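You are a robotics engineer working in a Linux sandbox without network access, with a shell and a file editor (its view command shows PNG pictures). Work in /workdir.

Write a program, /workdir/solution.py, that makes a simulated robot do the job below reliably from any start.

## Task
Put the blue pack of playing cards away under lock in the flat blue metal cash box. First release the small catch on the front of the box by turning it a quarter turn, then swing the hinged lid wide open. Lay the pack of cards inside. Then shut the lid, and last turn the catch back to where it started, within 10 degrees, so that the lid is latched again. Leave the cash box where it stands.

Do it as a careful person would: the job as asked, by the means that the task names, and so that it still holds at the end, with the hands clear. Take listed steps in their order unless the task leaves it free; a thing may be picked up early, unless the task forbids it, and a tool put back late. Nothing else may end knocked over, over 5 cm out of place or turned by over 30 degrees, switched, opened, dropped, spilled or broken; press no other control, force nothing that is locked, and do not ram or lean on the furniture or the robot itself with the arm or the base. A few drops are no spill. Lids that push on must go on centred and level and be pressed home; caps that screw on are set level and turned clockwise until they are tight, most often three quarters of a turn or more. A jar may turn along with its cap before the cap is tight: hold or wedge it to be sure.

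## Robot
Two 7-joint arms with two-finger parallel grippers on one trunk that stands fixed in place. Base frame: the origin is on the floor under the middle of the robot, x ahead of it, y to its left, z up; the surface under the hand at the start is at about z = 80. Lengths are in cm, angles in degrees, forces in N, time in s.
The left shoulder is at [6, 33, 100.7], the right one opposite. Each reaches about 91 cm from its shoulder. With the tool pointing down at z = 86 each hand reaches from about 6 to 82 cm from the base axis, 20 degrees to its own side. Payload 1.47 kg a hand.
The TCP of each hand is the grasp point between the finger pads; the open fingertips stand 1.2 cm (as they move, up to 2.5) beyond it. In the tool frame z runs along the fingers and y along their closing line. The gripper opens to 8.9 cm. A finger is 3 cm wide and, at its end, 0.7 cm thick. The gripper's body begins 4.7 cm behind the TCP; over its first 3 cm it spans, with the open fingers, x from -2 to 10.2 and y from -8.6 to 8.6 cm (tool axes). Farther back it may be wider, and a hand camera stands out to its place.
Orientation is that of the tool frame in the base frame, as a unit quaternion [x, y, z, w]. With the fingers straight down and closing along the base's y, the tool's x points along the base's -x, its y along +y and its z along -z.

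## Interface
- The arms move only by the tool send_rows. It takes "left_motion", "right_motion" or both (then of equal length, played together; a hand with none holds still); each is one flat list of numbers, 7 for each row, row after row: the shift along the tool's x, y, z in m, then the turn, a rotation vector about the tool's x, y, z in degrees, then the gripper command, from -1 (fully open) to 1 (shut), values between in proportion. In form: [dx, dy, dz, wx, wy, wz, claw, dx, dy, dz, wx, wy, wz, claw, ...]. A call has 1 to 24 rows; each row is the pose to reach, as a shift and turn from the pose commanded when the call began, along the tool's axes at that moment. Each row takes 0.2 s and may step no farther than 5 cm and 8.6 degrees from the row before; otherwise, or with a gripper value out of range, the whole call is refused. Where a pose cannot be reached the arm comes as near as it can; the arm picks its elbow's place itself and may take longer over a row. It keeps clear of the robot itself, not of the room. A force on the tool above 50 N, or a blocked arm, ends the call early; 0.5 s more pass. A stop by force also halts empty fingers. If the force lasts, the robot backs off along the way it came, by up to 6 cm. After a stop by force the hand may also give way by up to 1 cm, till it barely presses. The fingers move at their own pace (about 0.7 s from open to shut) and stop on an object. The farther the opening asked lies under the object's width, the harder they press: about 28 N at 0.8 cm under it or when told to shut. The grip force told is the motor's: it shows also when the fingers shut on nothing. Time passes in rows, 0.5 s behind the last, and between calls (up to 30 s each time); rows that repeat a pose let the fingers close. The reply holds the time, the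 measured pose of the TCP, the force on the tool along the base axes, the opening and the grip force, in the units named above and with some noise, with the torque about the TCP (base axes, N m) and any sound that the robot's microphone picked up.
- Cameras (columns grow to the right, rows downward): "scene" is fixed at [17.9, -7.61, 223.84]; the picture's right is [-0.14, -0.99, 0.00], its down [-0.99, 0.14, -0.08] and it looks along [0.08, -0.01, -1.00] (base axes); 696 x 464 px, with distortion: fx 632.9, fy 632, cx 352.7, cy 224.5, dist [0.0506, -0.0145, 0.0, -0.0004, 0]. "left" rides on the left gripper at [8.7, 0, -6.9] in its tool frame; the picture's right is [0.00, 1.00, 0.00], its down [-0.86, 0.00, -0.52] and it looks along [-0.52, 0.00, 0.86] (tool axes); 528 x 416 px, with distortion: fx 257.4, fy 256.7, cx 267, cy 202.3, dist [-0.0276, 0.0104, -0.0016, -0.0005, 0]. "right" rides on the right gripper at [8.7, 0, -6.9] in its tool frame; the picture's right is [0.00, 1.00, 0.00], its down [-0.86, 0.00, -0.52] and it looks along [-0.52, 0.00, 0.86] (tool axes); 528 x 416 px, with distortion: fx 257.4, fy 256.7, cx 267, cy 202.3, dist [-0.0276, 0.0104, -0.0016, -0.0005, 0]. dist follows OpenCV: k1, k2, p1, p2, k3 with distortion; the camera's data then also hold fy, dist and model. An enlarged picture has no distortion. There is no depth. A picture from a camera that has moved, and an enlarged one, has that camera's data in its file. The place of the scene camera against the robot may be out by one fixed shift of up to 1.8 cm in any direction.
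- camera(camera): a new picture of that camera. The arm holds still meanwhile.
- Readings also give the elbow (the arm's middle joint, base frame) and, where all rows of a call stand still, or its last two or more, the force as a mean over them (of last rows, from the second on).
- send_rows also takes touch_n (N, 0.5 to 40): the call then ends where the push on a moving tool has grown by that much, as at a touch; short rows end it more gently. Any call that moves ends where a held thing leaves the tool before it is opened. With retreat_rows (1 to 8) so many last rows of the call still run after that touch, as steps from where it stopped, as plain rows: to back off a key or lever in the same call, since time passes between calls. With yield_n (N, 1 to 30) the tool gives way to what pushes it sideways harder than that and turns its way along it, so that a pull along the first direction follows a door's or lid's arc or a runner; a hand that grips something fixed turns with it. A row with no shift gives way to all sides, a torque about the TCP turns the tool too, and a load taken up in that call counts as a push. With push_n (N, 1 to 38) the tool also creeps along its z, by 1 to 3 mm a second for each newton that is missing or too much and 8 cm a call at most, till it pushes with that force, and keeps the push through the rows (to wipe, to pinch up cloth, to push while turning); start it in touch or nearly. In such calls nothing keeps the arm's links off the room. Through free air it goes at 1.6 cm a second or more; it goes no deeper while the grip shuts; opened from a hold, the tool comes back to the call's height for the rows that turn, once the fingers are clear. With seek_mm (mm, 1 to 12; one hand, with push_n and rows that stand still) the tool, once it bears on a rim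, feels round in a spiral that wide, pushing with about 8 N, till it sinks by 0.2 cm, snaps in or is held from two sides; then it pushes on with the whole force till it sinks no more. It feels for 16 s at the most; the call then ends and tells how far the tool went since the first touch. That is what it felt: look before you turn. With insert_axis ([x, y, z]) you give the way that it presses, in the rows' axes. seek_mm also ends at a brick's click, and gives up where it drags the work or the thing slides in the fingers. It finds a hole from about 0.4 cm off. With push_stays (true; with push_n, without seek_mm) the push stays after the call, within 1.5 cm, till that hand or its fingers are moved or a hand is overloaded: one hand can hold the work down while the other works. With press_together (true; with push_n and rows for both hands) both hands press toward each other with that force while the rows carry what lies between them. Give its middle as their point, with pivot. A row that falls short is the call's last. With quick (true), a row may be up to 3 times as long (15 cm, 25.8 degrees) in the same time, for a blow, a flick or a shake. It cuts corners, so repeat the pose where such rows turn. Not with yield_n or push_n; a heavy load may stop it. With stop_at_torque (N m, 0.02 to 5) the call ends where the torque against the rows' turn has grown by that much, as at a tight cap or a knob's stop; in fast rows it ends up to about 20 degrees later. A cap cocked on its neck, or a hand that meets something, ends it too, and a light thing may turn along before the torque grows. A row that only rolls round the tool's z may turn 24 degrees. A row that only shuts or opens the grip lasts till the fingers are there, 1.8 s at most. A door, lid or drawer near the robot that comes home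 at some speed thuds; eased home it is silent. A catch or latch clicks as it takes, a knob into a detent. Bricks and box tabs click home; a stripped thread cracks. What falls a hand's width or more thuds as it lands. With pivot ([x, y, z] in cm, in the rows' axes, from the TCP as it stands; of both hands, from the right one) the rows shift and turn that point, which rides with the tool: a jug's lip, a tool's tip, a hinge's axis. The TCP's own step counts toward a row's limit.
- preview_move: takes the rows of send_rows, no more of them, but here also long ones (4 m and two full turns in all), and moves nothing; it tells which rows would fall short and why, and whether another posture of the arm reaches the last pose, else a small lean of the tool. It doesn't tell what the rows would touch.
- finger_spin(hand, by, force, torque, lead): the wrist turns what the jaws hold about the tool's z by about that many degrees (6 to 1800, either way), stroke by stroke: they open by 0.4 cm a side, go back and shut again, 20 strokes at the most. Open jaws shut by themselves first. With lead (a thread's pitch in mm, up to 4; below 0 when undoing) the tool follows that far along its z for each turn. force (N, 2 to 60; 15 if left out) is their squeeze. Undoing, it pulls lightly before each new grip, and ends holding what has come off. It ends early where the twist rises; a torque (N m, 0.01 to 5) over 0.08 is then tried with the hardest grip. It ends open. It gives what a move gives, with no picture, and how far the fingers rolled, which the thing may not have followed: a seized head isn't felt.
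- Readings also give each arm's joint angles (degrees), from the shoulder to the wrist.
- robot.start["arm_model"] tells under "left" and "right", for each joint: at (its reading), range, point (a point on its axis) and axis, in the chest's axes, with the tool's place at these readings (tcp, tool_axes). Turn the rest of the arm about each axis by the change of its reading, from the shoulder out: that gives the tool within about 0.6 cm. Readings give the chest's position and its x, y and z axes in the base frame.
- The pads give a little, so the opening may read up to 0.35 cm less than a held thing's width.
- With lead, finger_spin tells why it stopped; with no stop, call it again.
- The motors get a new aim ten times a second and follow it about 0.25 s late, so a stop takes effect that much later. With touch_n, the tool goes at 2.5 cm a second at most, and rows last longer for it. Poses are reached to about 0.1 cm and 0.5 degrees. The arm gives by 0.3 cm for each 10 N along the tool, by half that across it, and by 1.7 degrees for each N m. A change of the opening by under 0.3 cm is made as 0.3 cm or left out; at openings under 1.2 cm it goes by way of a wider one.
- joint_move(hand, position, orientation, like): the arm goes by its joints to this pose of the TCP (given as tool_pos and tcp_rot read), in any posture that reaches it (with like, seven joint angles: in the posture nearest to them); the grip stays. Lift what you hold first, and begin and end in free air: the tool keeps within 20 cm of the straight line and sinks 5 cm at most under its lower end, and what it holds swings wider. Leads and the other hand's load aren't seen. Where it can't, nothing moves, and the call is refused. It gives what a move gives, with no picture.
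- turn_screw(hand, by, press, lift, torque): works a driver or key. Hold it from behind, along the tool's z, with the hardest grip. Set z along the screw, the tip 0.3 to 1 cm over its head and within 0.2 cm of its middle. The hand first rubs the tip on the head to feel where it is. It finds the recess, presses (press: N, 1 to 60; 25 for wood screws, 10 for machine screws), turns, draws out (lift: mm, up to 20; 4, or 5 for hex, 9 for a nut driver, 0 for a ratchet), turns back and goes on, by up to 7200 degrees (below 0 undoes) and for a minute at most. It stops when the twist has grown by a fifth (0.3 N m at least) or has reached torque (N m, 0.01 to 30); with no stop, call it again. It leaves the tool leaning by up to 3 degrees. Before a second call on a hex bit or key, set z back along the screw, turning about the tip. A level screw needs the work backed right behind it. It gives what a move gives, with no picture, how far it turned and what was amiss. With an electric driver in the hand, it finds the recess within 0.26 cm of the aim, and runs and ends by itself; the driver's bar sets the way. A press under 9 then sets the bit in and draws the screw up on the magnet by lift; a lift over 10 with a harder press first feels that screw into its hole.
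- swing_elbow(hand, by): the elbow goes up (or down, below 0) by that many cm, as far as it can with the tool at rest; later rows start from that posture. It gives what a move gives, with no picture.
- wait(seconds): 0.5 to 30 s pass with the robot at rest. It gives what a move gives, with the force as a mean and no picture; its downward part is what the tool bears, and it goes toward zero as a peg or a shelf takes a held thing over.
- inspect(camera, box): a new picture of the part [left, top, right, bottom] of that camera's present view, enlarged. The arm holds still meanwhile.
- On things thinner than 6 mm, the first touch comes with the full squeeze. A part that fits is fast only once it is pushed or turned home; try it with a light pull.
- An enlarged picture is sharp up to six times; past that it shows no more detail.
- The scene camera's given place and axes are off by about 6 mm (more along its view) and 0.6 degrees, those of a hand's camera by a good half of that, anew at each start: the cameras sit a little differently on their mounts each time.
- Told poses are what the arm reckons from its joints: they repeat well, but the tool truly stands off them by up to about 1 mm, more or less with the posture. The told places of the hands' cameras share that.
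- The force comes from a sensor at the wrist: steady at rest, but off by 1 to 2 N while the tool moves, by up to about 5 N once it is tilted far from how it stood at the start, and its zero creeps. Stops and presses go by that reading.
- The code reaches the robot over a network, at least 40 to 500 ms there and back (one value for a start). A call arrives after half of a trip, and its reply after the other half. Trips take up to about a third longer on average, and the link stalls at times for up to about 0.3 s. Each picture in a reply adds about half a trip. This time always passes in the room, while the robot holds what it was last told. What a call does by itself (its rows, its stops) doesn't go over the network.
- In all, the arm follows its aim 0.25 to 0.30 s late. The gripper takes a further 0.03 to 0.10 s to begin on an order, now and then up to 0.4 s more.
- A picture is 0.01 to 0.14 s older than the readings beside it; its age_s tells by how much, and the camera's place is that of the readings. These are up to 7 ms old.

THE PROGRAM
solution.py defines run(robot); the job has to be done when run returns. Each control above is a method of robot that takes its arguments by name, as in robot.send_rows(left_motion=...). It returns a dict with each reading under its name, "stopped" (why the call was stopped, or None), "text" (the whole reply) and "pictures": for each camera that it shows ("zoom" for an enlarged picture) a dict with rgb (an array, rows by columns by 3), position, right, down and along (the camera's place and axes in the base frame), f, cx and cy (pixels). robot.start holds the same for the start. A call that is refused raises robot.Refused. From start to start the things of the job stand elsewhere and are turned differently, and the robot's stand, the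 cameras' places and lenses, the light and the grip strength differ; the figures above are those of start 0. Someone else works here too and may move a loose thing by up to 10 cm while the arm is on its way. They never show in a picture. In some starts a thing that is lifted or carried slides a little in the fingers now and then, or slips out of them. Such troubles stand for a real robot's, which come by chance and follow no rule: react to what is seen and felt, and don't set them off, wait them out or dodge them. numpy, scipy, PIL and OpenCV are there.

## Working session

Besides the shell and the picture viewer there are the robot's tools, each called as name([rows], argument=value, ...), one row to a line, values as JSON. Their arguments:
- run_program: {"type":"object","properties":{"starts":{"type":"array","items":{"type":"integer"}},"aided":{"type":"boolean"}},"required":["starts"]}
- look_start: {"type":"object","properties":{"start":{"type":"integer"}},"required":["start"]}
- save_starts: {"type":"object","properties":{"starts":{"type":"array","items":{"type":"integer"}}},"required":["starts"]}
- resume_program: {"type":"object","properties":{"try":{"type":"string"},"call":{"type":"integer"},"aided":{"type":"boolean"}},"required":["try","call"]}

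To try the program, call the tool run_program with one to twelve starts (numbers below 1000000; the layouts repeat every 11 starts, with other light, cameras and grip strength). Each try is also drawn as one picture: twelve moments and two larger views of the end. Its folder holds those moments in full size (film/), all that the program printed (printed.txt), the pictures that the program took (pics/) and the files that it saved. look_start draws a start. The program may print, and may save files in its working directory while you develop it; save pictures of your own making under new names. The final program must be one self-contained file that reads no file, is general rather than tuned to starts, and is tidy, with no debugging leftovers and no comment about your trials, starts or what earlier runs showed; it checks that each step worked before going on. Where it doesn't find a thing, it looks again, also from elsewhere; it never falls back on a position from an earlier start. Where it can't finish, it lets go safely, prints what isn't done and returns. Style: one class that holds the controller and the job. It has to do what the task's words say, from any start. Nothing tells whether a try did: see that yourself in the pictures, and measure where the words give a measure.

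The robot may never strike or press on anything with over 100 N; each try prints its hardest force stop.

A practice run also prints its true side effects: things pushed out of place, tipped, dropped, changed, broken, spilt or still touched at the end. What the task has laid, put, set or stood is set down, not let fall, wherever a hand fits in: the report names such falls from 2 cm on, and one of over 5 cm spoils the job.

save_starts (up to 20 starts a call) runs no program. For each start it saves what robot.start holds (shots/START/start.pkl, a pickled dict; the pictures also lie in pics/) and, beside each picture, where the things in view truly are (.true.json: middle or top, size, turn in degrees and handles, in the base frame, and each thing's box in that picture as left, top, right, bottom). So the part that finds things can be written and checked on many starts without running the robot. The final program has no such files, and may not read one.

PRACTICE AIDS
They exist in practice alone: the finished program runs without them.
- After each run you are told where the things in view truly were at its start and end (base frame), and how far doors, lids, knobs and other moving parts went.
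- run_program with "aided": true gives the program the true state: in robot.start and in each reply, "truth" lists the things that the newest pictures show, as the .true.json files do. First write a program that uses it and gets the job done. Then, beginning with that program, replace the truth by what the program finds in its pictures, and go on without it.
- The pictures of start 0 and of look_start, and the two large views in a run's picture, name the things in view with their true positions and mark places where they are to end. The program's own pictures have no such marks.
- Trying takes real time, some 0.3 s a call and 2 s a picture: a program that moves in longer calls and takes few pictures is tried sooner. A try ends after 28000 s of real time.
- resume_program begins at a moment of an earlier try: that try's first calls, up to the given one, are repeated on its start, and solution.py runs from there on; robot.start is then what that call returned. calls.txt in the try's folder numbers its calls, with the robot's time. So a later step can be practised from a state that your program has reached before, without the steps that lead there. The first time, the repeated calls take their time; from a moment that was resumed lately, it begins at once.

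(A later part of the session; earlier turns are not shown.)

```bash
cd /workdir && cat sol.py
```

```text
"""Locks a pack of playing cards away in a cash box.

Lengths are in cm, angles in degrees; poses are 4 x 4 matrices in the base frame.
The box frame lies where the catch's axis meets the lid's front plane, with x into
the box, y to the left and z up.  The pack frame lies in the middle of its upper
face, with y along its length.
"""
import itertools
from collections import namedtuple
from operator import itemgetter

import cv2
import numpy as np
from scipy import ndimage
from scipy.spatial.transform import Rotation

LEFT, RIGHT = "left", "right"
SIDE = {LEFT: 1, RIGHT: -1}
TRIES = 3

# The robot.
FULL_GAP = 8.9
SHUT_TIP = 2.45  # how far the shut fingers stand beyond the TCP
PALM = [(-2.8, 2.8), (-5.4, 5.4), (-6, -4.6)]
CAMERA_PLACE = np.array([8.7, 0, -6.9])
GAZE = np.array([-0.375, 0, 0.927])  # a line of sight that passes clear of the fingers
MOUNT_LOOSE, MOUNT_FIXED = (0.25, 0.25, 0.7, 0.25, 0.25, 0.25), (1e-4,) * 6
LEFT_SHOULDER = np.array([6, 33, 100.7])
FRONT_POSTURE = [68, -20, 0, 145, -50, 50, -70]
LID_POSTURES = ([42, 25, -30, 75, 40, 90, -75], [20, 25, 0, 70, 30, 85, -70],
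                [70, 25, -60, 75, 50, 100, -75])

# The cash box: blocks as x, y and z ranges in the box frame.
TABLE_HEIGHT = 80.0
BODY = np.array([(0.18, 16.68), (-12.2, 12.2), (-2.9, 2.4)])
LID = np.array([(0.0, 16.75), (-12.47, 12.47), (2.5, 5.2)])
LIP = np.array([(-1.0, 0.1), (-3.5, 3.5), (3.5, 4.3)])
INSIDE = BODY + [(-0.3, 0.3), (-0.3, 0.3), (-1.0, -0.5)]
HINGE = np.array([17.0, 0, 2.4])
BOX_MIDDLE, BOX_FLOOR = 8.6, 0.3
WING_THICKNESS = 0.6
LID_AJAR, LID_OPEN = 2.4, 105.0
CATCH_SHUT, CATCH_OPEN = 0.0, 90.0

# The pack, in its own frame.
PACK = np.array([(-3.3, 3.3), (-4.6, 4.6), (-1.9, 0.0)])
PACK_WIDTH, PACK_THICKNESS = 6.6, 1.9
HOLD_GAP, LOOSE_GAP = PACK_WIDTH - 0.9, PACK_WIDTH + 1.2
# How far a fit may shift and turn the pack, along and about its axes.
ANYHOW, AT_REST, IN_HAND = (1, 1, 1, 20, 20, 10), (1, 1, 0.05, 0.5, 0.5, 5), (0.2, 2, 1, 15, 2, 2)

# The map of the table, and the clearances that plans are tested for.
CELL = 0.5
MAP = np.stack(np.mgrid[10:100:CELL, -60:60:CELL], axis=-1)
MARGINS = (0.5, 1.0, 1.5, 2.0, 3.0)

Carry = namedtuple("Carry", "way_in opening held way_out place")


def shift(x=0.0, y=0.0, z=0.0):
    pose = np.eye(4)
    pose[:3, 3] = x, y, z
    return pose


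def screw(vector):
    """The pose for a shift (three numbers) and a rotation vector (three more)."""
    pose = shift(*vector[:3])
    pose[:3, :3] = Rotation.from_rotvec(vector[3:6], degrees=True).as_matrix()
    return pose


def turn(axis, degrees):
    return screw(np.eye(6)[3 + "xyz".index(axis)] * degrees)


def rotation_vector(pose):
    return Rotation.from_matrix(pose[:3, :3]).as_rotvec(degrees=True)


def between(start, end):
    """The pose `end` in the frame of `start`."""
    return np.linalg.inv(start) @ end


def levelled(pose):
    return shift(*pose[:3, 3]) @ turn("z", np.degrees(np.arctan2(pose[1, 0] - pose[0, 1], pose[0, 0] + pose[1, 1])))


def transform(pose, points):
    return np.asarray(points) @ pose[:3, :3].T + pose[:3, 3]


def at_height(plane, z):
    return np.concatenate([plane, np.full(plane.shape[:-1] + (1,), z)], axis=-1)


def corners(block):
    return np.array(list(itertools.product(*block)))


def surface(block, spacing):
    """Points that cover the faces of a block."""
    axes = [np.linspace(low, high, int(np.ceil((high - low) / spacing)) + 1) for low, high in block]
    points = np.stack(np.meshgrid(*axes), axis=-1).reshape(-1, 3)
    return points[np.isclose(points[:, :, None], block).any(axis=(1, 2))]


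def disc(radius):
    return cv2.getStructuringElement(cv2.MORPH_ELLIPSE, (2 * radius + 1, 2 * radius + 1))


def finger_blocks(gap):
    """Blocks round the fingers and their links, in the tool frame."""
    half, tip = gap / 2, np.interp(gap, [3, 5, 6.6, FULL_GAP], [2.5, 2.3, 2.0, 1.3])
    links = ((half + 0.8, (tip - 1, tip)), (half + 1.3, (-2.5, tip - 1)),
             (half + 2.8, (-4.5, -2.5)), (6.5 + half / 2, (-9, -4.5)))
    return [[(-1.5, 1.5), across, behind] for outer, behind in links for across in ((half, outer), (-outer, -half))]


def blueness(colour):
    return (colour[..., 2] - colour[..., 0]) / (colour[..., 2] + colour[..., 0] + 20)


def whiteness(rgb, _cell):
    return -blueness(rgb)


def edginess(rgb, cell):
    """How sharply the colour changes, from 0 to 1, in an image with so many cm to the pixel."""
    change = np.gradient(np.log(cv2.GaussianBlur(rgb, (0, 0), 0.12 / cell) + 20), cell, axis=(0, 1))
    strength = np.sqrt(np.square(change).sum(axis=(0, 3)))
    return strength / (strength + 0.3)


def pack_print(x, y):
    """How white the pack's front is: a border line, a diamond and three lines of text."""
    white = (np.abs(np.maximum(np.abs(x) - 2.81, np.abs(y) - 4.14)) < 0.08) * 1.0
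    white += np.abs(x) / 1.2 + np.abs(y + 1.13) / 1.5 < 1
    for middle, height, width, ink in ((1.84, 0.7, 3.3, 0.5), (2.87, 0.7, 4.3, 0.5), (-3.4, 0.45, 3.2, 0.4)):
        white += ink * ((np.abs(y - middle) < height / 2) & (np.abs(x) < width / 2))
    return white.astype(np.float32)


def pack_outline(x, y):
    """Where the pack's plain back shows edges."""
    return (np.abs(np.maximum(np.abs(x) - PACK[0, 1], np.abs(y) - PACK[1, 1])) < 0.2).astype(np.float32)


# A face of the pack: what to look at in a picture, its pattern and that pattern's half extents; then
# the matches that are worth a closer look, that prove a find and that do in the shade of the hand.
Face = namedtuple("Face", "feature pattern width length rough good shaded")
FRONT = Face(whiteness, pack_print, 3.12, 4.42, 0.55, 0.7, 0.65)
BACK = Face(edginess, pack_outline, 3.6, 4.9, 0.74, 0.8, 0.42)


def improve(errors, state, guess, spread, weights, tolerance):
    """One robust Gauss-Newton step with a prior; gives the new state and the errors' slopes."""
    base = errors(state)
    slopes = np.column_stack([(errors(state + step) - base) / 0.05 for step in 0.05 * np.eye(len(state))])
    prior, change = 1 / np.square(spread), np.zeros(len(state))
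    for _ in range(8):
        trust = weights / (1 + np.square((base + slopes @ change) / tolerance))
        change = -np.linalg.solve(slopes.T @ (slopes * trust[:, None]) + np.diag(prior),
                                  slopes.T @ (trust * base) + prior * (state - guess))
    return state + change, slopes


class CashBoxJob:
    """The arms' controller, the perception and the steps of the job."""

    def __init__(self, robot):
        self.robot = robot
        self.readings = dict(robot.start)
        self.aim = {hand: self.pose(hand) for hand in SIDE}
        self.opening = dict.fromkeys(SIDE, FULL_GAP)
        self.rest_posture = {hand: list(robot.start[f"{hand}_joint angles"]) for hand in SIDE}
        self.mount = {hand: np.zeros(6) for hand in SIDE}
        self.white = {}
        self.box = np.array([0, 0, TABLE_HEIGHT - BODY[2, 0], 0, 0])  # x, y, z, yaw, lid angle
        self.table_top = BODY[:2]  # its x and y ranges in the box frame; the wall stands at its back
        self.obstacles = np.zeros(MAP.shape[:2])
        self.face = FRONT  # the face of the pack that lies uppermost
        self.todo = ["release the catch", "open the lid and lay the pack inside",
                     "shut the lid", "turn the catch back"]

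    # ------------------------------------------------------------------ moving

    def pose(self, hand):
        pose = shift(*self.readings[f"{hand}_tool_pos"])
        pose[:3, :3] = Rotation.from_quat(self.readings[f"{hand}_tcp_rot"]).as_matrix()
        return pose

    def gap(self, hand):
        return self.readings[f"{hand}_finger_gap"]

    def force(self, hand):
        return np.array(self.readings[f"{hand}_wrist_force"])

    @staticmethod
    def heading(hand, pose):
        """The yaw of a downward hand, counted within the range that its wrist can roll."""
        yaw = SIDE[hand] * np.degrees(np.arctan2(-pose[0, 1], pose[1, 1]))
        return SIDE[hand] * ((yaw + 45) % 360 - 45)

    def line(self, hand, start, end, step=4.0):
        """Poses from start to end, a row apart; a downward hand rolls the way its wrist allows."""
        downward = max(start[2, 2], end[2, 2]) < -0.5
        yaw = self.heading(hand, end) - self.heading(hand, start) if downward else 0
        tilt = rotation_vector(between(start, turn("z", -yaw) @ end))
        travel = end[:3, 3] - start[:3, 3]
        count = int(max(np.linalg.norm(travel) / step, (abs(yaw) + np.linalg.norm(tilt)) / 7)) + 1
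        poses = []
        for part in np.arange(1, count + 1) / count:
            pose = turn("z", part * yaw) @ start @ screw([0, 0, 0, *(part * tilt)])
            pose[:3, 3] = start[:3, 3] + part * travel
            poses.append(pose)
        return poses

    def lines(self, hand, stations, step=4.0):
        return [pose for leg in zip(stations, stations[1:]) for pose in self.line(hand, *leg, step)]

    def rows(self, hand, poses):
        claw = 1 - 2 * self.opening[hand] / FULL_GAP
        moves = [between(self.aim[hand], pose) for pose in poses]
        return {f"{hand}_motion": [float(value) for move in moves
                                   for value in (*move[:3, 3] / 100, *rotation_vector(move), claw)]}

    def follow(self, hand, poses, **guards):
        """Runs the hand through the poses; tells whether it got to the last one."""
        for first in range(0, len(poses), 24):
            part = poses[first:first + 24]
            reply = self.robot.send_rows(**self.rows(hand, part), **guards)
            self.readings.update(reply)
            miss = between(self.pose(hand), part[-1])
            short = "out of reach" in reply["text"] and (
                np.linalg.norm(miss[:3, 3]) > 0.3 or np.linalg.norm(rotation_vector(miss)) > 2)
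            if reply["stopped"] or short:
                self.aim[hand] = self.pose(hand)
                return False
            self.aim[hand] = part[-1]
        return True

    def move(self, hand, *stations, step=4.0, **guards):
        """Moves through free air, in straight lines."""
        arrived = self.follow(hand, self.lines(hand, [self.aim[hand], *stations], step), **guards)
        self.aim[hand] = self.pose(hand)
        return arrived

    def ease_to(self, hand, pose):
        """Moves slowly and stops at a touch; tells whether the hand got to the pose all the same."""
        self.move(hand, pose, step=0.4, touch_n=3.5)
        return np.linalg.norm(between(self.aim[hand], pose)[:3, 3]) < 0.3

    def in_reach(self, hand, poses):
        picks = np.unique(np.linspace(0, len(poses) - 1, 24).round().astype(int))
        reply = self.robot.preview_move(**self.rows(hand, [poses[index] for index in picks]))
        return "every row is in reach" in reply["text"]

    def grip(self, hand, opening):
        """Sets the fingers; gives the gap that they come to."""
        self.opening[hand] = opening
        self.follow(hand, [self.aim[hand]] * 2)
        return self.gap(hand)

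    def take_posture(self, hand, pose, posture):
        """Goes to the pose by the joints, so that the arm gets there in a known posture."""
        try:
            reply = self.robot.joint_move(
                hand=hand, position=pose[:3, 3].tolist(), like=posture,
                orientation=Rotation.from_matrix(pose[:3, :3]).as_quat().tolist())
        except self.robot.Refused:
            return self.move(hand, pose)
        self.readings.update(reply)
        self.aim[hand] = self.pose(hand)
        return not reply["stopped"]

    def park(self, hand):
        """Takes the hand up and to its own side, from where its camera overlooks the table."""
        rest = shift(36, 28 * SIDE[hand], TABLE_HEIGHT + 36) @ turn("y", 180)
        here = self.aim[hand]
        if np.linalg.norm(between(here, rest)[:3, 3]) < 1:
            return
        self.move(hand, shift(*rest[:3, 3] - here[:3, 3]) @ here)
        self.take_posture(hand, rest, self.rest_posture[hand])
        self.grip(hand, FULL_GAP)

    # ------------------------------------------------------------------ seeing

    def look(self, hand):
        """A picture with the white of the table evened out, and NaN where the hand hides the view."""
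        picture = self.robot.camera(camera=hand)["pictures"][hand]
        rgb = np.asarray(picture["rgb"], np.float32)
        light = rgb.sum(axis=2)
        white = self.white.setdefault(hand, np.median(rgb[light >= np.percentile(light, 80)], axis=0))
        told = shift(*picture["position"])
        told[:3, :3] = np.column_stack([picture["right"], picture["down"], picture["along"]])
        view = dict(picture, hand=hand, told=told, rgb=rgb * 200 / white)
        own = [transform(self.pose(hand), corners(block)) for block in [PALM, *finger_blocks(self.gap(hand))]]
        view["rgb"][self.covered(view, own, 5)] = np.nan
        return view

    def look_at(self, hand, target, heading, pitch, distance):
        """A picture of the target, from as near to the wanted viewpoint as the arm gets."""
        pose = (shift(*target) @ turn("z", heading) @ turn("y", 90 + pitch)
                @ shift(*(-CAMERA_PLACE - distance * GAZE)))
        self.move(hand, pose, pose)
        return self.look(hand)

    def overview(self):
        for hand in SIDE:
            self.park(hand)
        return [self.look(hand) for hand in SIDE]

    def searches(self):
        """Sets of pictures of the table: from the parked hands first, then from elsewhere."""
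        yield self.overview()
        for hand in (RIGHT, LEFT):
            for x, y, heading, pitch in ((48, 0, 0, 90), (64, 8, -40, 72), (45, 35, 0, 90), (66, 32, 0, 72)):
                target = [x, y * SIDE[hand], TABLE_HEIGHT]
                yield [self.look_at(hand, target, heading * SIDE[hand], pitch, 44)]
            self.park(hand)

    def camera(self, view, mount=None):
        """The camera's pose: the told one, corrected for how it sits on its mount."""
        return view["told"] @ screw(self.mount[view["hand"]] if mount is None else mount)

    @staticmethod
    def sight(camera, points):
        """Where points lie in an ideal picture of focal length 1."""
        local = transform(np.linalg.inv(camera), points)
        return local[..., :2] / np.maximum(local[..., 2:], 0.1)

    @staticmethod
    def pixels(view, sights):
        k1, k2, p1, p2, k3 = view.get("dist", np.zeros(5))
        x, y = sights[..., 0], sights[..., 1]
        square = np.minimum(x * x + y * y, 2.0)
        radial = 1 + square * (k1 + square * (k2 + square * k3))
        return np.stack([
            view["cx"] + view["f"] * (x * radial + 2 * p1 * x * y + p2 * (square + 2 * x * x)),
            view["cy"] + view.get("fy", view["f"]) * (y * radial + 2 * p2 * x * y + p1 * (square + 2 * y * y)),
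        ], axis=-1)

    @staticmethod
    def sample(image, pixels):
        """The image's values at the pixels; NaN outside it."""
        places = pixels.reshape(len(pixels), -1, 2).clip(-1e4, 1e4).astype(np.float32)
< truncated lines 350-774 >
... lean)
                         @ shift(1.5 * np.sign(lean), 0, -SHUT_TIP))
                room = self.clearance(terrain, [shift(*part * slide) @ first for part in np.linspace(0, 1, 6)], shape)
                if room:
                    ranked.append((10 / room + self.strain(hand, first), first))
            for _, first in sorted(ranked, key=itemgetter(0))[:6]:
                way_in = self.approach(hand, terrain, first)
                if way_in:
                    return way_in, first, shift(*slide) @ first
        return None

    # ------------------------------------------------------------------ handling the pack

    def holds_pack(self, hand):
        return abs(self.gap(hand) - PACK_WIDTH) < 0.6

    def rise(self, hand):
        """Takes an empty hand straight up, then back over all that stands on the table."""
        here = self.aim[hand]
        self.move(hand, shift(z=max(0, self.table + 16 - here[2, 3])) @ here)
        over = shift(min(here[0, 3], self.box[0] + 4), here[1, 3], self.table + 30) @ turn("y", 180)
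        stations = self.route(hand, self.terrain(self.lid_angle), self.aim[hand], over, self.hand_shape(FULL_GAP), 14)
        self.move(hand, *(stations or []), over)
        self.grip(hand, FULL_GAP)

    def pick_up(self, hand, pack, plan):
        """Takes the pack in the fingers, looking on the way down whether it still lies there."""
        if not self.move(hand, *plan.way_in):
            return False
        self.grip(hand, plan.opening)
        grasp = pack @ np.linalg.inv(plan.held)
        for height in (7, 3):
            arrived = self.ease_to(hand, shift(z=height) @ grasp)
            seen = self.check_pack(hand, pack, AT_REST) if arrived else None
            if seen is None or np.linalg.norm(seen[:3, 3] - pack[:3, 3]) > 1:
                return False
            grasp = seen @ np.linalg.inv(plan.held)
        if self.ease_to(hand, grasp):
            self.grip(hand, HOLD_GAP)
            if self.holds_pack(hand) and self.check_pack(hand, self.pose(hand) @ plan.held, IN_HAND) is not None:
                return True
        self.grip(hand, plan.opening)
        return False

    def recheck_hold(self, hand, held):
        """Where the pack now sits in the fingers, or None if it has left them."""
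        if not self.holds_pack(hand):
            return None
        seen = self.check_pack(hand, self.pose(hand) @ held, IN_HAND)
        if seen is None:
            return held
        slide = between(self.pose(hand) @ held, seen)
        has_slid = np.linalg.norm(slide[:3, 3]) > 0.7 or np.linalg.norm(rotation_vector(slide)) > 6
        return held @ slide if has_slid else held

    def set_down(self, hand):
        """Lowers the pack till it bears on something and lets go; tells whether it was held till then."""
        here = self.aim[hand]
        lowest = shift(z=self.table + 1.4 - here[2, 3]) @ here
        for _ in range(TRIES):
            before = self.force(hand)[2]
            if not self.holds_pack(hand) or self.move(hand, lowest, step=0.2, touch_n=3):
                break
            if self.force(hand)[2] > before + 0.5 or self.aim[hand][2, 3] < self.table + 2.8:
                break
        was_held = self.holds_pack(hand)
        self.grip(hand, LOOSE_GAP)
        return was_held

    def carry(self, hand, plan):
        """Carries the held pack low to its place; tells whether it was set down rather than lost."""
        held = plan.held
        for station in plan.way_out:
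            arrived = self.move(hand, station, step=1.5)
            held = self.recheck_hold(hand, held)
            if held is None or not arrived:
                break
        else:
            self.ease_to(hand, shift(z=0.8) @ plan.place @ np.linalg.inv(held))
        return self.set_down(hand)

    def drag(self, hand, way_in, first, last):
        """Slides the pack along under the tips of the shut fingers."""
        self.move(hand, *way_in)
        self.grip(hand, 0)
        near = self.ease_to(hand, shift(z=1.5) @ first)
        if near and not self.move(hand, shift(z=-0.7) @ first, step=0.2, touch_n=2.5):
            self.move(hand, last @ np.linalg.inv(first) @ self.aim[hand], step=0.35, push_n=5)

    def stow_pack(self):
        """Opens the lid and lays the pack inside, first moving it to where it can be taken if need be."""
        laid = False
        for _ in range(5 * TRIES):
            hand, pack = self.find_pack()
            inside = self.is_open and self.lies_within(pack, INSIDE)
            if inside and laid:
                return
            on_lid = not self.is_open and pack[2, 3] > self.box[2] + LID[2, 1]
            plan = None if on_lid else self.plan_carry(hand, pack, inside=True)
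            if plan and not self.is_open:
                self.swing_lid(LID_OPEN)
                continue
            if not plan and not inside:
                plan = self.plan_carry(hand, pack, inside=False)
            if plan:
                laid = self.pick_up(hand, pack, plan) and self.carry(hand, plan)
            elif slide := self.plan_drag(hand, pack):
                self.drag(hand, *slide)
            elif inside:
                return
            elif self.is_open:
                self.swing_lid(LID_AJAR)
                continue
            self.rise(hand)
        raise RuntimeError("the pack could not be laid in the box")

    # ------------------------------------------------------------------ handling catch and lid

    def front_pose(self):
        return self.box_frame() @ shift(-6, 0, 12) @ turn("y", 138)

    def wing_pose(self, angle, back=0.0):
        """The left hand on the catch's wing, nearly level, with a corner of the fingers leading."""
        return (self.box_frame() @ turn("x", -angle) @ shift(-0.55, 0, 1.0) @ turn("y", 109)
                @ shift(1.5, 0, -2.5 - back))

    def lip_ends_pose(self, angle):
        """The right hand on the two ends of the lid's lip, from above."""
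        return self.lid_frame(angle) @ shift(-0.25, 0, 3.1) @ turn("y", 172) @ shift(1.5, 0, -1.85)

    def lip_pose(self, angle, back=0.0):
        """The left hand round the lip; as the lid rises it leans to its shoulder as far as its reach needs."""
        def pose(lid_angle, lean, away):
            return (self.lid_frame(lid_angle) @ shift(-0.25 - away, 1.8, 3.9) @ turn("z", -lean)
                    @ turn("y", 90) @ turn("z", -90) @ shift(1.5, 0, -2.5))

        for lean in range(12, 66, 2):
            shoulder = transform(np.linalg.inv(pose(LID_OPEN, lean, 3) @ shift(z=-24.7)), LEFT_SHOULDER)
            if np.hypot(shoulder[2], np.hypot(*shoulder[:2]) - 7.6) < 60:
                break
        return pose(angle, np.interp(angle, [50, LID_OPEN], [12, lean]), back)

    def over_lid_pose(self):
        return shift(-4, 8, 11) @ self.lip_pose(LID_OPEN)

    def come_to_front(self):
        """Brings the left hand before the box, in the posture for work on its front."""
        self.park(RIGHT)
        for _ in range(TRIES):
            self.take_posture(LEFT, self.front_pose(), FRONT_POSTURE)
            if self.track_box(self.look(LEFT)):
                return
            self.find_box()
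        raise RuntimeError("the front of the cash box could not be seen")

    def leave_front(self):
        """Lets go of wing or lip and takes the left hand back and up."""
        self.grip(LEFT, 2.8)
        self.move(LEFT, shift(*-4 * self.box_frame()[:3, 0]) @ self.aim[LEFT])
        self.move(LEFT, self.front_pose())

    def hold_catch(self, angle):
        """Takes the catch's wing, which stands at the given angle, between the left fingers."""
        for _ in range(TRIES):
            self.come_to_front()
            self.move(LEFT, self.wing_pose(CATCH_SHUT, 4))
            seen = self.track_box(self.look(LEFT))
            self.grip(LEFT, 3)
            self.move(LEFT, *(self.wing_pose(step, 4) for step in np.linspace(CATCH_SHUT, angle, 4)))
            if seen and self.ease_to(LEFT, self.wing_pose(angle)):
                if abs(self.grip(LEFT, 0) - WING_THICKNESS) < 0.3:
                    return
            self.leave_front()
        raise RuntimeError("the catch could not be gripped")

    def turn_catch(self, start, end):
        """Turns the catch and keeps hold of it; the flat wing in the shut fingers shows that it followed."""
        for _ in range(TRIES):
            self.hold_catch(start)
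            self.follow(LEFT, [self.wing_pose(angle) for angle in np.linspace(start, end, 19)[1:]],
                        stop_at_torque=1.0)
            miss = between(self.wing_pose(CATCH_SHUT), self.pose(LEFT))
            start = np.linalg.norm(rotation_vector(miss))
            if abs(start - end) < 4 and abs(self.gap(LEFT) - WING_THICKNESS) < 0.3:
                return
            self.leave_front()
        raise RuntimeError("the catch does not turn")

    def unsnap_lid(self):
        """While the left hand holds the box down by its catch, the right one lifts the lid out of its snap."""
        for _ in range(TRIES):
            self.move(RIGHT, shift(z=14) @ self.lip_ends_pose(0), shift(z=5) @ self.lip_ends_pose(0))
            if (self.track_box(self.look(RIGHT)) and self.move(RIGHT, shift(z=2.5) @ self.lip_ends_pose(0))
                    and self.ease_to(RIGHT, self.lip_ends_pose(0))
                    and abs(self.grip(RIGHT, 0) - np.ptp(LIP[1])) < 0.5):
                angle = 0
                for goal in (5, 7, 9):
                    if not self.follow(RIGHT, [self.lip_ends_pose(step) for step in np.arange(angle, goal + 0.1, 0.5)], touch_n=25):
                        break
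                    angle = goal
                    if abs(self.force(RIGHT)[2]) < 6:
                        break
                self.follow(RIGHT, self.line(RIGHT, self.aim[RIGHT], self.lip_ends_pose(LID_AJAR + 0.6), 0.2))
            self.grip(RIGHT, FULL_GAP)
            self.move(RIGHT, shift(z=6) @ self.lip_ends_pose(0))
            ajar = self.track_lid(RIGHT, LID_AJAR / 2) and self.lid_angle > LID_AJAR / 2
            self.move(RIGHT, shift(z=16) @ self.lip_ends_pose(0))
            if ajar:
                self.park(RIGHT)
                self.leave_front()
                return
        raise RuntimeError("the lid does not come free")

    def come_to_lip(self, sweep):
        """Brings the left hand before the lip, in a posture from which it reaches the whole sweep."""
        if not self.is_open:
            self.come_to_front()
        else:
            if not self.track_box(*self.overview()):
                self.find_box()
                self.overview()
            for posture in LID_POSTURES:
                self.take_posture(LEFT, self.over_lid_pose(), posture)
                approach = self.line(LEFT, self.aim[LEFT], self.lip_pose(self.lid_angle, 4))
                if self.in_reach(LEFT, approach + [self.lip_pose(angle) for angle in sweep]):
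                    break
        self.grip(LEFT, 2.6)
        return self.move(LEFT, self.lip_pose(self.lid_angle, 4)) and self.track_lid(LEFT, self.lid_angle)

    def swing_lid(self, goal):
        """Swings the lid by its lip: wide open, down to rest ajar, or right home."""
        for _ in range(TRIES):
            last = min(max(goal, LID_AJAR + 0.6), LID_OPEN - 0.5)
            ready = self.come_to_lip(np.linspace(self.lid_angle, last, 20))
            if ready and goal > 0 and self.lid_angle < LID_AJAR / 2:
                self.move(LEFT, self.front_pose())
                self.hold_catch(CATCH_OPEN)
                self.unsnap_lid()
                continue
            if (ready and self.ease_to(LEFT, self.lip_pose(self.lid_angle))
                    and abs(self.grip(LEFT, 0) - np.ptp(LIP[2])) < 0.3):
                self.grip(LEFT, 1.3)  # the lip is caged, so that it can swivel between the fingers
                self.sweep_lid(last)
                if goal == 0 and self.lid_angle == last:
                    self.press_home()
            self.grip(LEFT, 2.6)
            self.move(LEFT, self.lip_pose(self.lid_angle, 4))
            seen = self.track_lid(LEFT, self.lid_angle)
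            self.move(LEFT, self.over_lid_pose() if self.is_open else self.front_pose())
            if seen and abs(self.lid_angle - goal) < (5 if goal else LID_AJAR / 2):
                return
            if not seen:
                self.find_box()
        raise RuntimeError("the lid could not be swung " + ("open" if goal == LID_OPEN else "down"))

    def sweep_lid(self, goal):
        """Leads the caged lip round the hinge, easing in and out; if the arm is held up, it leads it back."""
        start = self.lid_angle
        eased = (1 - np.cos(np.linspace(0, np.pi, 44))) / 2
        for end in (goal, start):
            for _ in range(2):
                poses = [self.lip_pose(angle) for angle in self.lid_angle + (end - self.lid_angle) * eased]
                if self.follow(LEFT, self.lines(LEFT, [self.aim[LEFT], *poses])):
                    self.box[4] = end
                    return
                angles = np.arange(0, LID_OPEN, 0.5)
                distances = [np.linalg.norm(self.lip_pose(angle)[:3, 3] - self.aim[LEFT][:3, 3]) for angle in angles]
                self.box[4] = angles[np.argmin(distances)]
                self.readings.update(self.robot.swing_elbow(hand=LEFT, by=15))

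    def press_home(self):
        """Presses the lid down in small steps till it clicks or the hand bears on it firmly."""
        before = self.force(LEFT)[2]
        for angle in np.arange(2, -5, -0.5):
            self.follow(LEFT, [self.lip_pose(angle)] * 3)
            if "click" in self.readings["text"] or self.force(LEFT)[2] - before > 35:
                break
        self.follow(LEFT, self.line(LEFT, self.aim[LEFT], self.lip_pose(0), 0.3))
        self.box[4] = 0

    # ------------------------------------------------------------------ the job

    def let_go(self):
        """Puts down what is held, opens the fingers and draws the hands back."""
        for hand in SIDE:
            if self.opening[hand] == HOLD_GAP:
                self.set_down(hand)
            self.grip(hand, min(FULL_GAP, self.gap(hand) + 2))
            self.ease_to(hand, self.aim[hand] @ shift(z=-5))

    def run(self):
        try:
            self.survey()
            self.turn_catch(CATCH_SHUT, CATCH_OPEN)
            self.todo.pop(0)
            self.unsnap_lid()
            self.stow_pack()
            self.todo.pop(0)
            self.swing_lid(0)
            self.todo.pop(0)
            self.turn_catch(CATCH_OPEN, CATCH_SHUT)
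            self.todo.pop(0)
            self.leave_front()
            self.park(LEFT)
            print("The pack is locked away in the cash box.")
        except (RuntimeError, self.robot.Refused) as trouble:
            print(f"Stopped: {trouble}. Not done: {'; '.join(self.todo) or 'nothing'}.")
            self.let_go()


def run(robot):
    CashBoxJob(robot).run()
```

```bash
cd /workdir && cat dev.py mkres.py body1.txt lg.py summ.py; wc -l runs/022_start17/log.txt; ls runs/022_start17
```

```text
# ---------------------------------------------------------------- development harness (logging only)
import time as _time, traceback as _tb
np.set_printoptions(precision=2, suppress=True, linewidth=200)
_log = open('log.txt', 'w'); _depth = [0]; _truth = {}; _calls = [0]
def log(*a): print('  ' * _depth[0] + ' '.join(str(x) for x in a), file=_log, flush=True)
def _s(v):
    if isinstance(v, np.ndarray) and v.shape == (4, 4):
        return f'<{v[:3,3]} yaw {np.degrees(np.arctan2(v[1,0],v[0,0])):.1f} tilt {np.degrees(np.arccos(min(1,abs(v[2,2])))):.1f}>'
    if isinstance(v, dict): return 'view'
    if isinstance(v, (list, tuple)): return '[' + ','.join(_s(x) for x in v[:2 if len(v) > 6 else 6]) + (f'..{len(v)}' if len(v) > 6 else '') + ']'
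    if isinstance(v, np.ndarray) and v.size > 12: return f'arr{v.shape}'
    if isinstance(v, (float, np.floating)): return f'{v:.2f}'
    return str(v)
class _Proxy:
    def __init__(s, r): s._r = r; s.start = r.start; s.Refused = r.Refused
    def __getattr__(s, name):
        def call(**kw):
            try: rep = getattr(s._r, name)(**kw)
            except s.Refused as e: log('REFUSED', name, e); raise
            _calls[0] += 1
            t = rep.get('truth')
            if t: _truth.update({x['name']: x for x in t} if isinstance(t, list) else t)
            h = kw.get('hand') or ('left' if 'left_motion' in kw else 'right' if 'right_motion' in kw else None)
            extra = [l for l in rep['text'].split('\n') if l and not l.startswith(('left_', 'right_', 'time', 'chest', 'left joints', 'right joints'))]
            if name == 'preview_move': log(f'#{_calls[0]} preview', rep['text'][:200])
            elif h: log(f'#{_calls[0]}', name[:5], h[0], len(kw.get(h + '_motion', [])) // 7, rep[h + '_tool_pos'], 'F', rep[h + '_wrist_force'], 'gap', rep[h + '_finger_gap'], 'q', [int(v) for v in rep[h + '_joint angles']], '>>' + str(extra) if extra else '')
            else: log(f'#{_calls[0]}', name, kw)
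            return rep
        return call
def _wrap(name):
    f = getattr(CashBoxJob, name)
    def g(self, *a, **k):
        quiet = name in ('fit_box', 'spot_box', 'spot_pack', 'fit_pack', 'grasps', 'resting_places', 'route', 'find_edge', 'map_obstacles')
        if not quiet: log('*', name, *map(_s, a)); _depth[0] += 1
        t = _time.process_time()
        try: r = f(self, *a, **k)
        finally:
            if not quiet: _depth[0] -= 1
        if name == 'fit_box':
            T = _truth.get('cash box catch', {}); Ld = _truth.get('cash box lid', {})
            log('= fit_box', r, self.box, 'truth', T.get('pivot'), _truth.get('cash box', {}).get('yaw'), Ld.get('now'), 'catch', T.get('now'), self.mount if len(a) > 3 else '')
        elif name == 'find_edge': log('= edge', r)
        elif name in ('grasps', 'resting_places', 'route', 'spot_box'): pass
        elif name == 'map_obstacles':
            cv2.imwrite(f'map_{_calls[0]}.png', cv2.resize(np.clip((self.terrain(self.lid_angle)[0] - 80) * 10, 0, 255).astype(np.uint8)[::-1, ::-1], None, fx=2, fy=2, interpolation=0))
        elif r is not None:
            P = _truth.get('pack of cards', {})
            log('=', name, _s(r), f'({_time.process_time() - t:.1f}s)', ('truth', P.get('centre'), P.get('yaw'), P.get('tilt')) if name in ('find_pack', 'check_pack') else '')
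        return r
    setattr(CashBoxJob, name, g)
for _n in ('fit_box spot_box spot_pack fit_pack grasps resting_places route find_edge map_obstacles plan_carry plan_drag survey find_box find_pack check_pack pick_up carry set_down rise '
           'hold_catch turn_catch unsnap_lid swing_lid sweep_lid press_home come_to_lip park let_go drag').split():
    if hasattr(CashBoxJob, _n): _wrap(_n)
def run(robot):
    try:
        job = CashBoxJob(_Proxy(robot))
        if 'resume' in globals(): resume(job)
        else: job.run()
    except Exception: log(_tb.format_exc()); print(_tb.format_exc()[-600:])
"""mkres.py RUN CALL 'body' : dev solution that resumes with the job's state from the log"""
from off import *
run,call,body=sys.argv[1],int(sys.argv[2]),sys.argv[3]
for i,l,job,pics in events(run):
    if re.search(rf'#{call} ',l): break
view(sorted(glob.glob(f'runs/{run}/pics/*_left.png'))[1],job); view(sorted(glob.glob(f'runs/{run}/pics/*_right.png'))[1],job)
L=lambda a:np.round(np.array(a,float),3).tolist()
src=f'''
def resume(job):
    job.box=np.array({L(job.box)}); job.table_top=np.array({L(job.table_top)})
    job.mount=dict(left=np.array({L(job.mount['left'])}),right=np.array({L(job.mount['right'])}))
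    job.white=dict(left=np.array({L(job.white['left'])},np.float32),right=np.array({L(job.white['right'])},np.float32))
    job.rest_posture={ {h:L(Fake.start[h+'_joint angles']) for h in SIDE} }
    job.opening={{h: job.gap(h) for h in SIDE}}
'''+''.join('    '+x+'\n' for x in body.split('\n'))
open('solution.py','w').write(open('sol.py').read()+open('dev.py').read()+src)
job.stow_pack()
for dv,yaw,u in CASES:
    hand,pack=job.find_pack(); plan=job.plan_carry(hand,pack,True)
    assert job.pick_up(hand,pack,plan)
    job.move(hand,shift(z=7)@job.aim[hand])
    job.move(hand,job.box_frame()@shift(u,-12.2+dv,6.2)@turn('z',yaw)@np.linalg.inv(plan.held)); job.grip(hand,8.5); job.rise(hand)
    n=_calls[0]; job.look(hand); P=_truth.get('pack of cards'); log('DROP',dv,yaw,P); print('drop',dv,yaw,'->',transform(np.linalg.inv(job.box_frame()),P['centre']),P['yaw'],P['tilt'],P['size'],'call',n,end=' ')
    job.stow_pack(); print('recovered in',_calls[0]-n)
import sys,re
L=open(f'runs/{sys.argv[1]}/log.txt').read().split('\n'); a,b=int(sys.argv[2]),int(sys.argv[3]); brief=len(sys.argv)>4
for i,l in enumerate(L):
    if a<=i<b and not any(k in l for k in ('* park',' camera ','= spot_pack','= fit_pack')):
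        if brief and l.strip().startswith('#') and '>>' not in l: continue
        l=re.sub(r'np\.\w+','',l.strip()); l=re.sub(r' q \[.*?\]','',l); l=re.sub(r' +',' ',l); print(i,l[:190])
import sys,glob,re
for d in sorted(glob.glob(f'runs/{sys.argv[1]}_start*'),key=lambda d:int(d.split('start')[1])):
    L=open(d+'/log.txt').read().split('\n'); c=lambda k:sum(k in l for l in L)
    print(d,'calls',sum(l.strip().startswith('#') for l in L),'| pick',c('* pick_up'),'carry',c('* carry'),'drag',c('* drag'),'prev',c('preview'),'touch',c('force on the tool'),'swing',c('* swing_lid'),'lip',c('* come_to_lip'),'hold',c('* hold_catch'),'findbox',c('* find_box'),'fitfail',c('fit_box False'),'click',c('click'),'|',[l.split()[-1] for l in L if '= edge' in l])
    for i,l in enumerate(L):
        if any(k in l for k in('REFUSED','Traceback','Error','fit_box False','check_pack None','pick_up False','carry False')) or ('>>' in l and 'click' not in l and 'force on the tool' not in l and 'set_down' not in L[i-1]):
            l=l.strip(); l=re.sub(r' gap .* q ',' q ',l); print('     ',i,l[:int(sys.argv[2]) if len(sys.argv)>2 else 210])
791 runs/022_start17/log.txt
calls.txt
film
film.png
log.txt
map_125.png
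map_152.png
map_17.png
map_179.png
map_206.png
map_233.png
map_260.png
map_287.png
map_314.png
map_341.png
map_368.png
map_395.png
map_44.png
map_71.png
map_98.png
pics
printed.txt
solution.py
```

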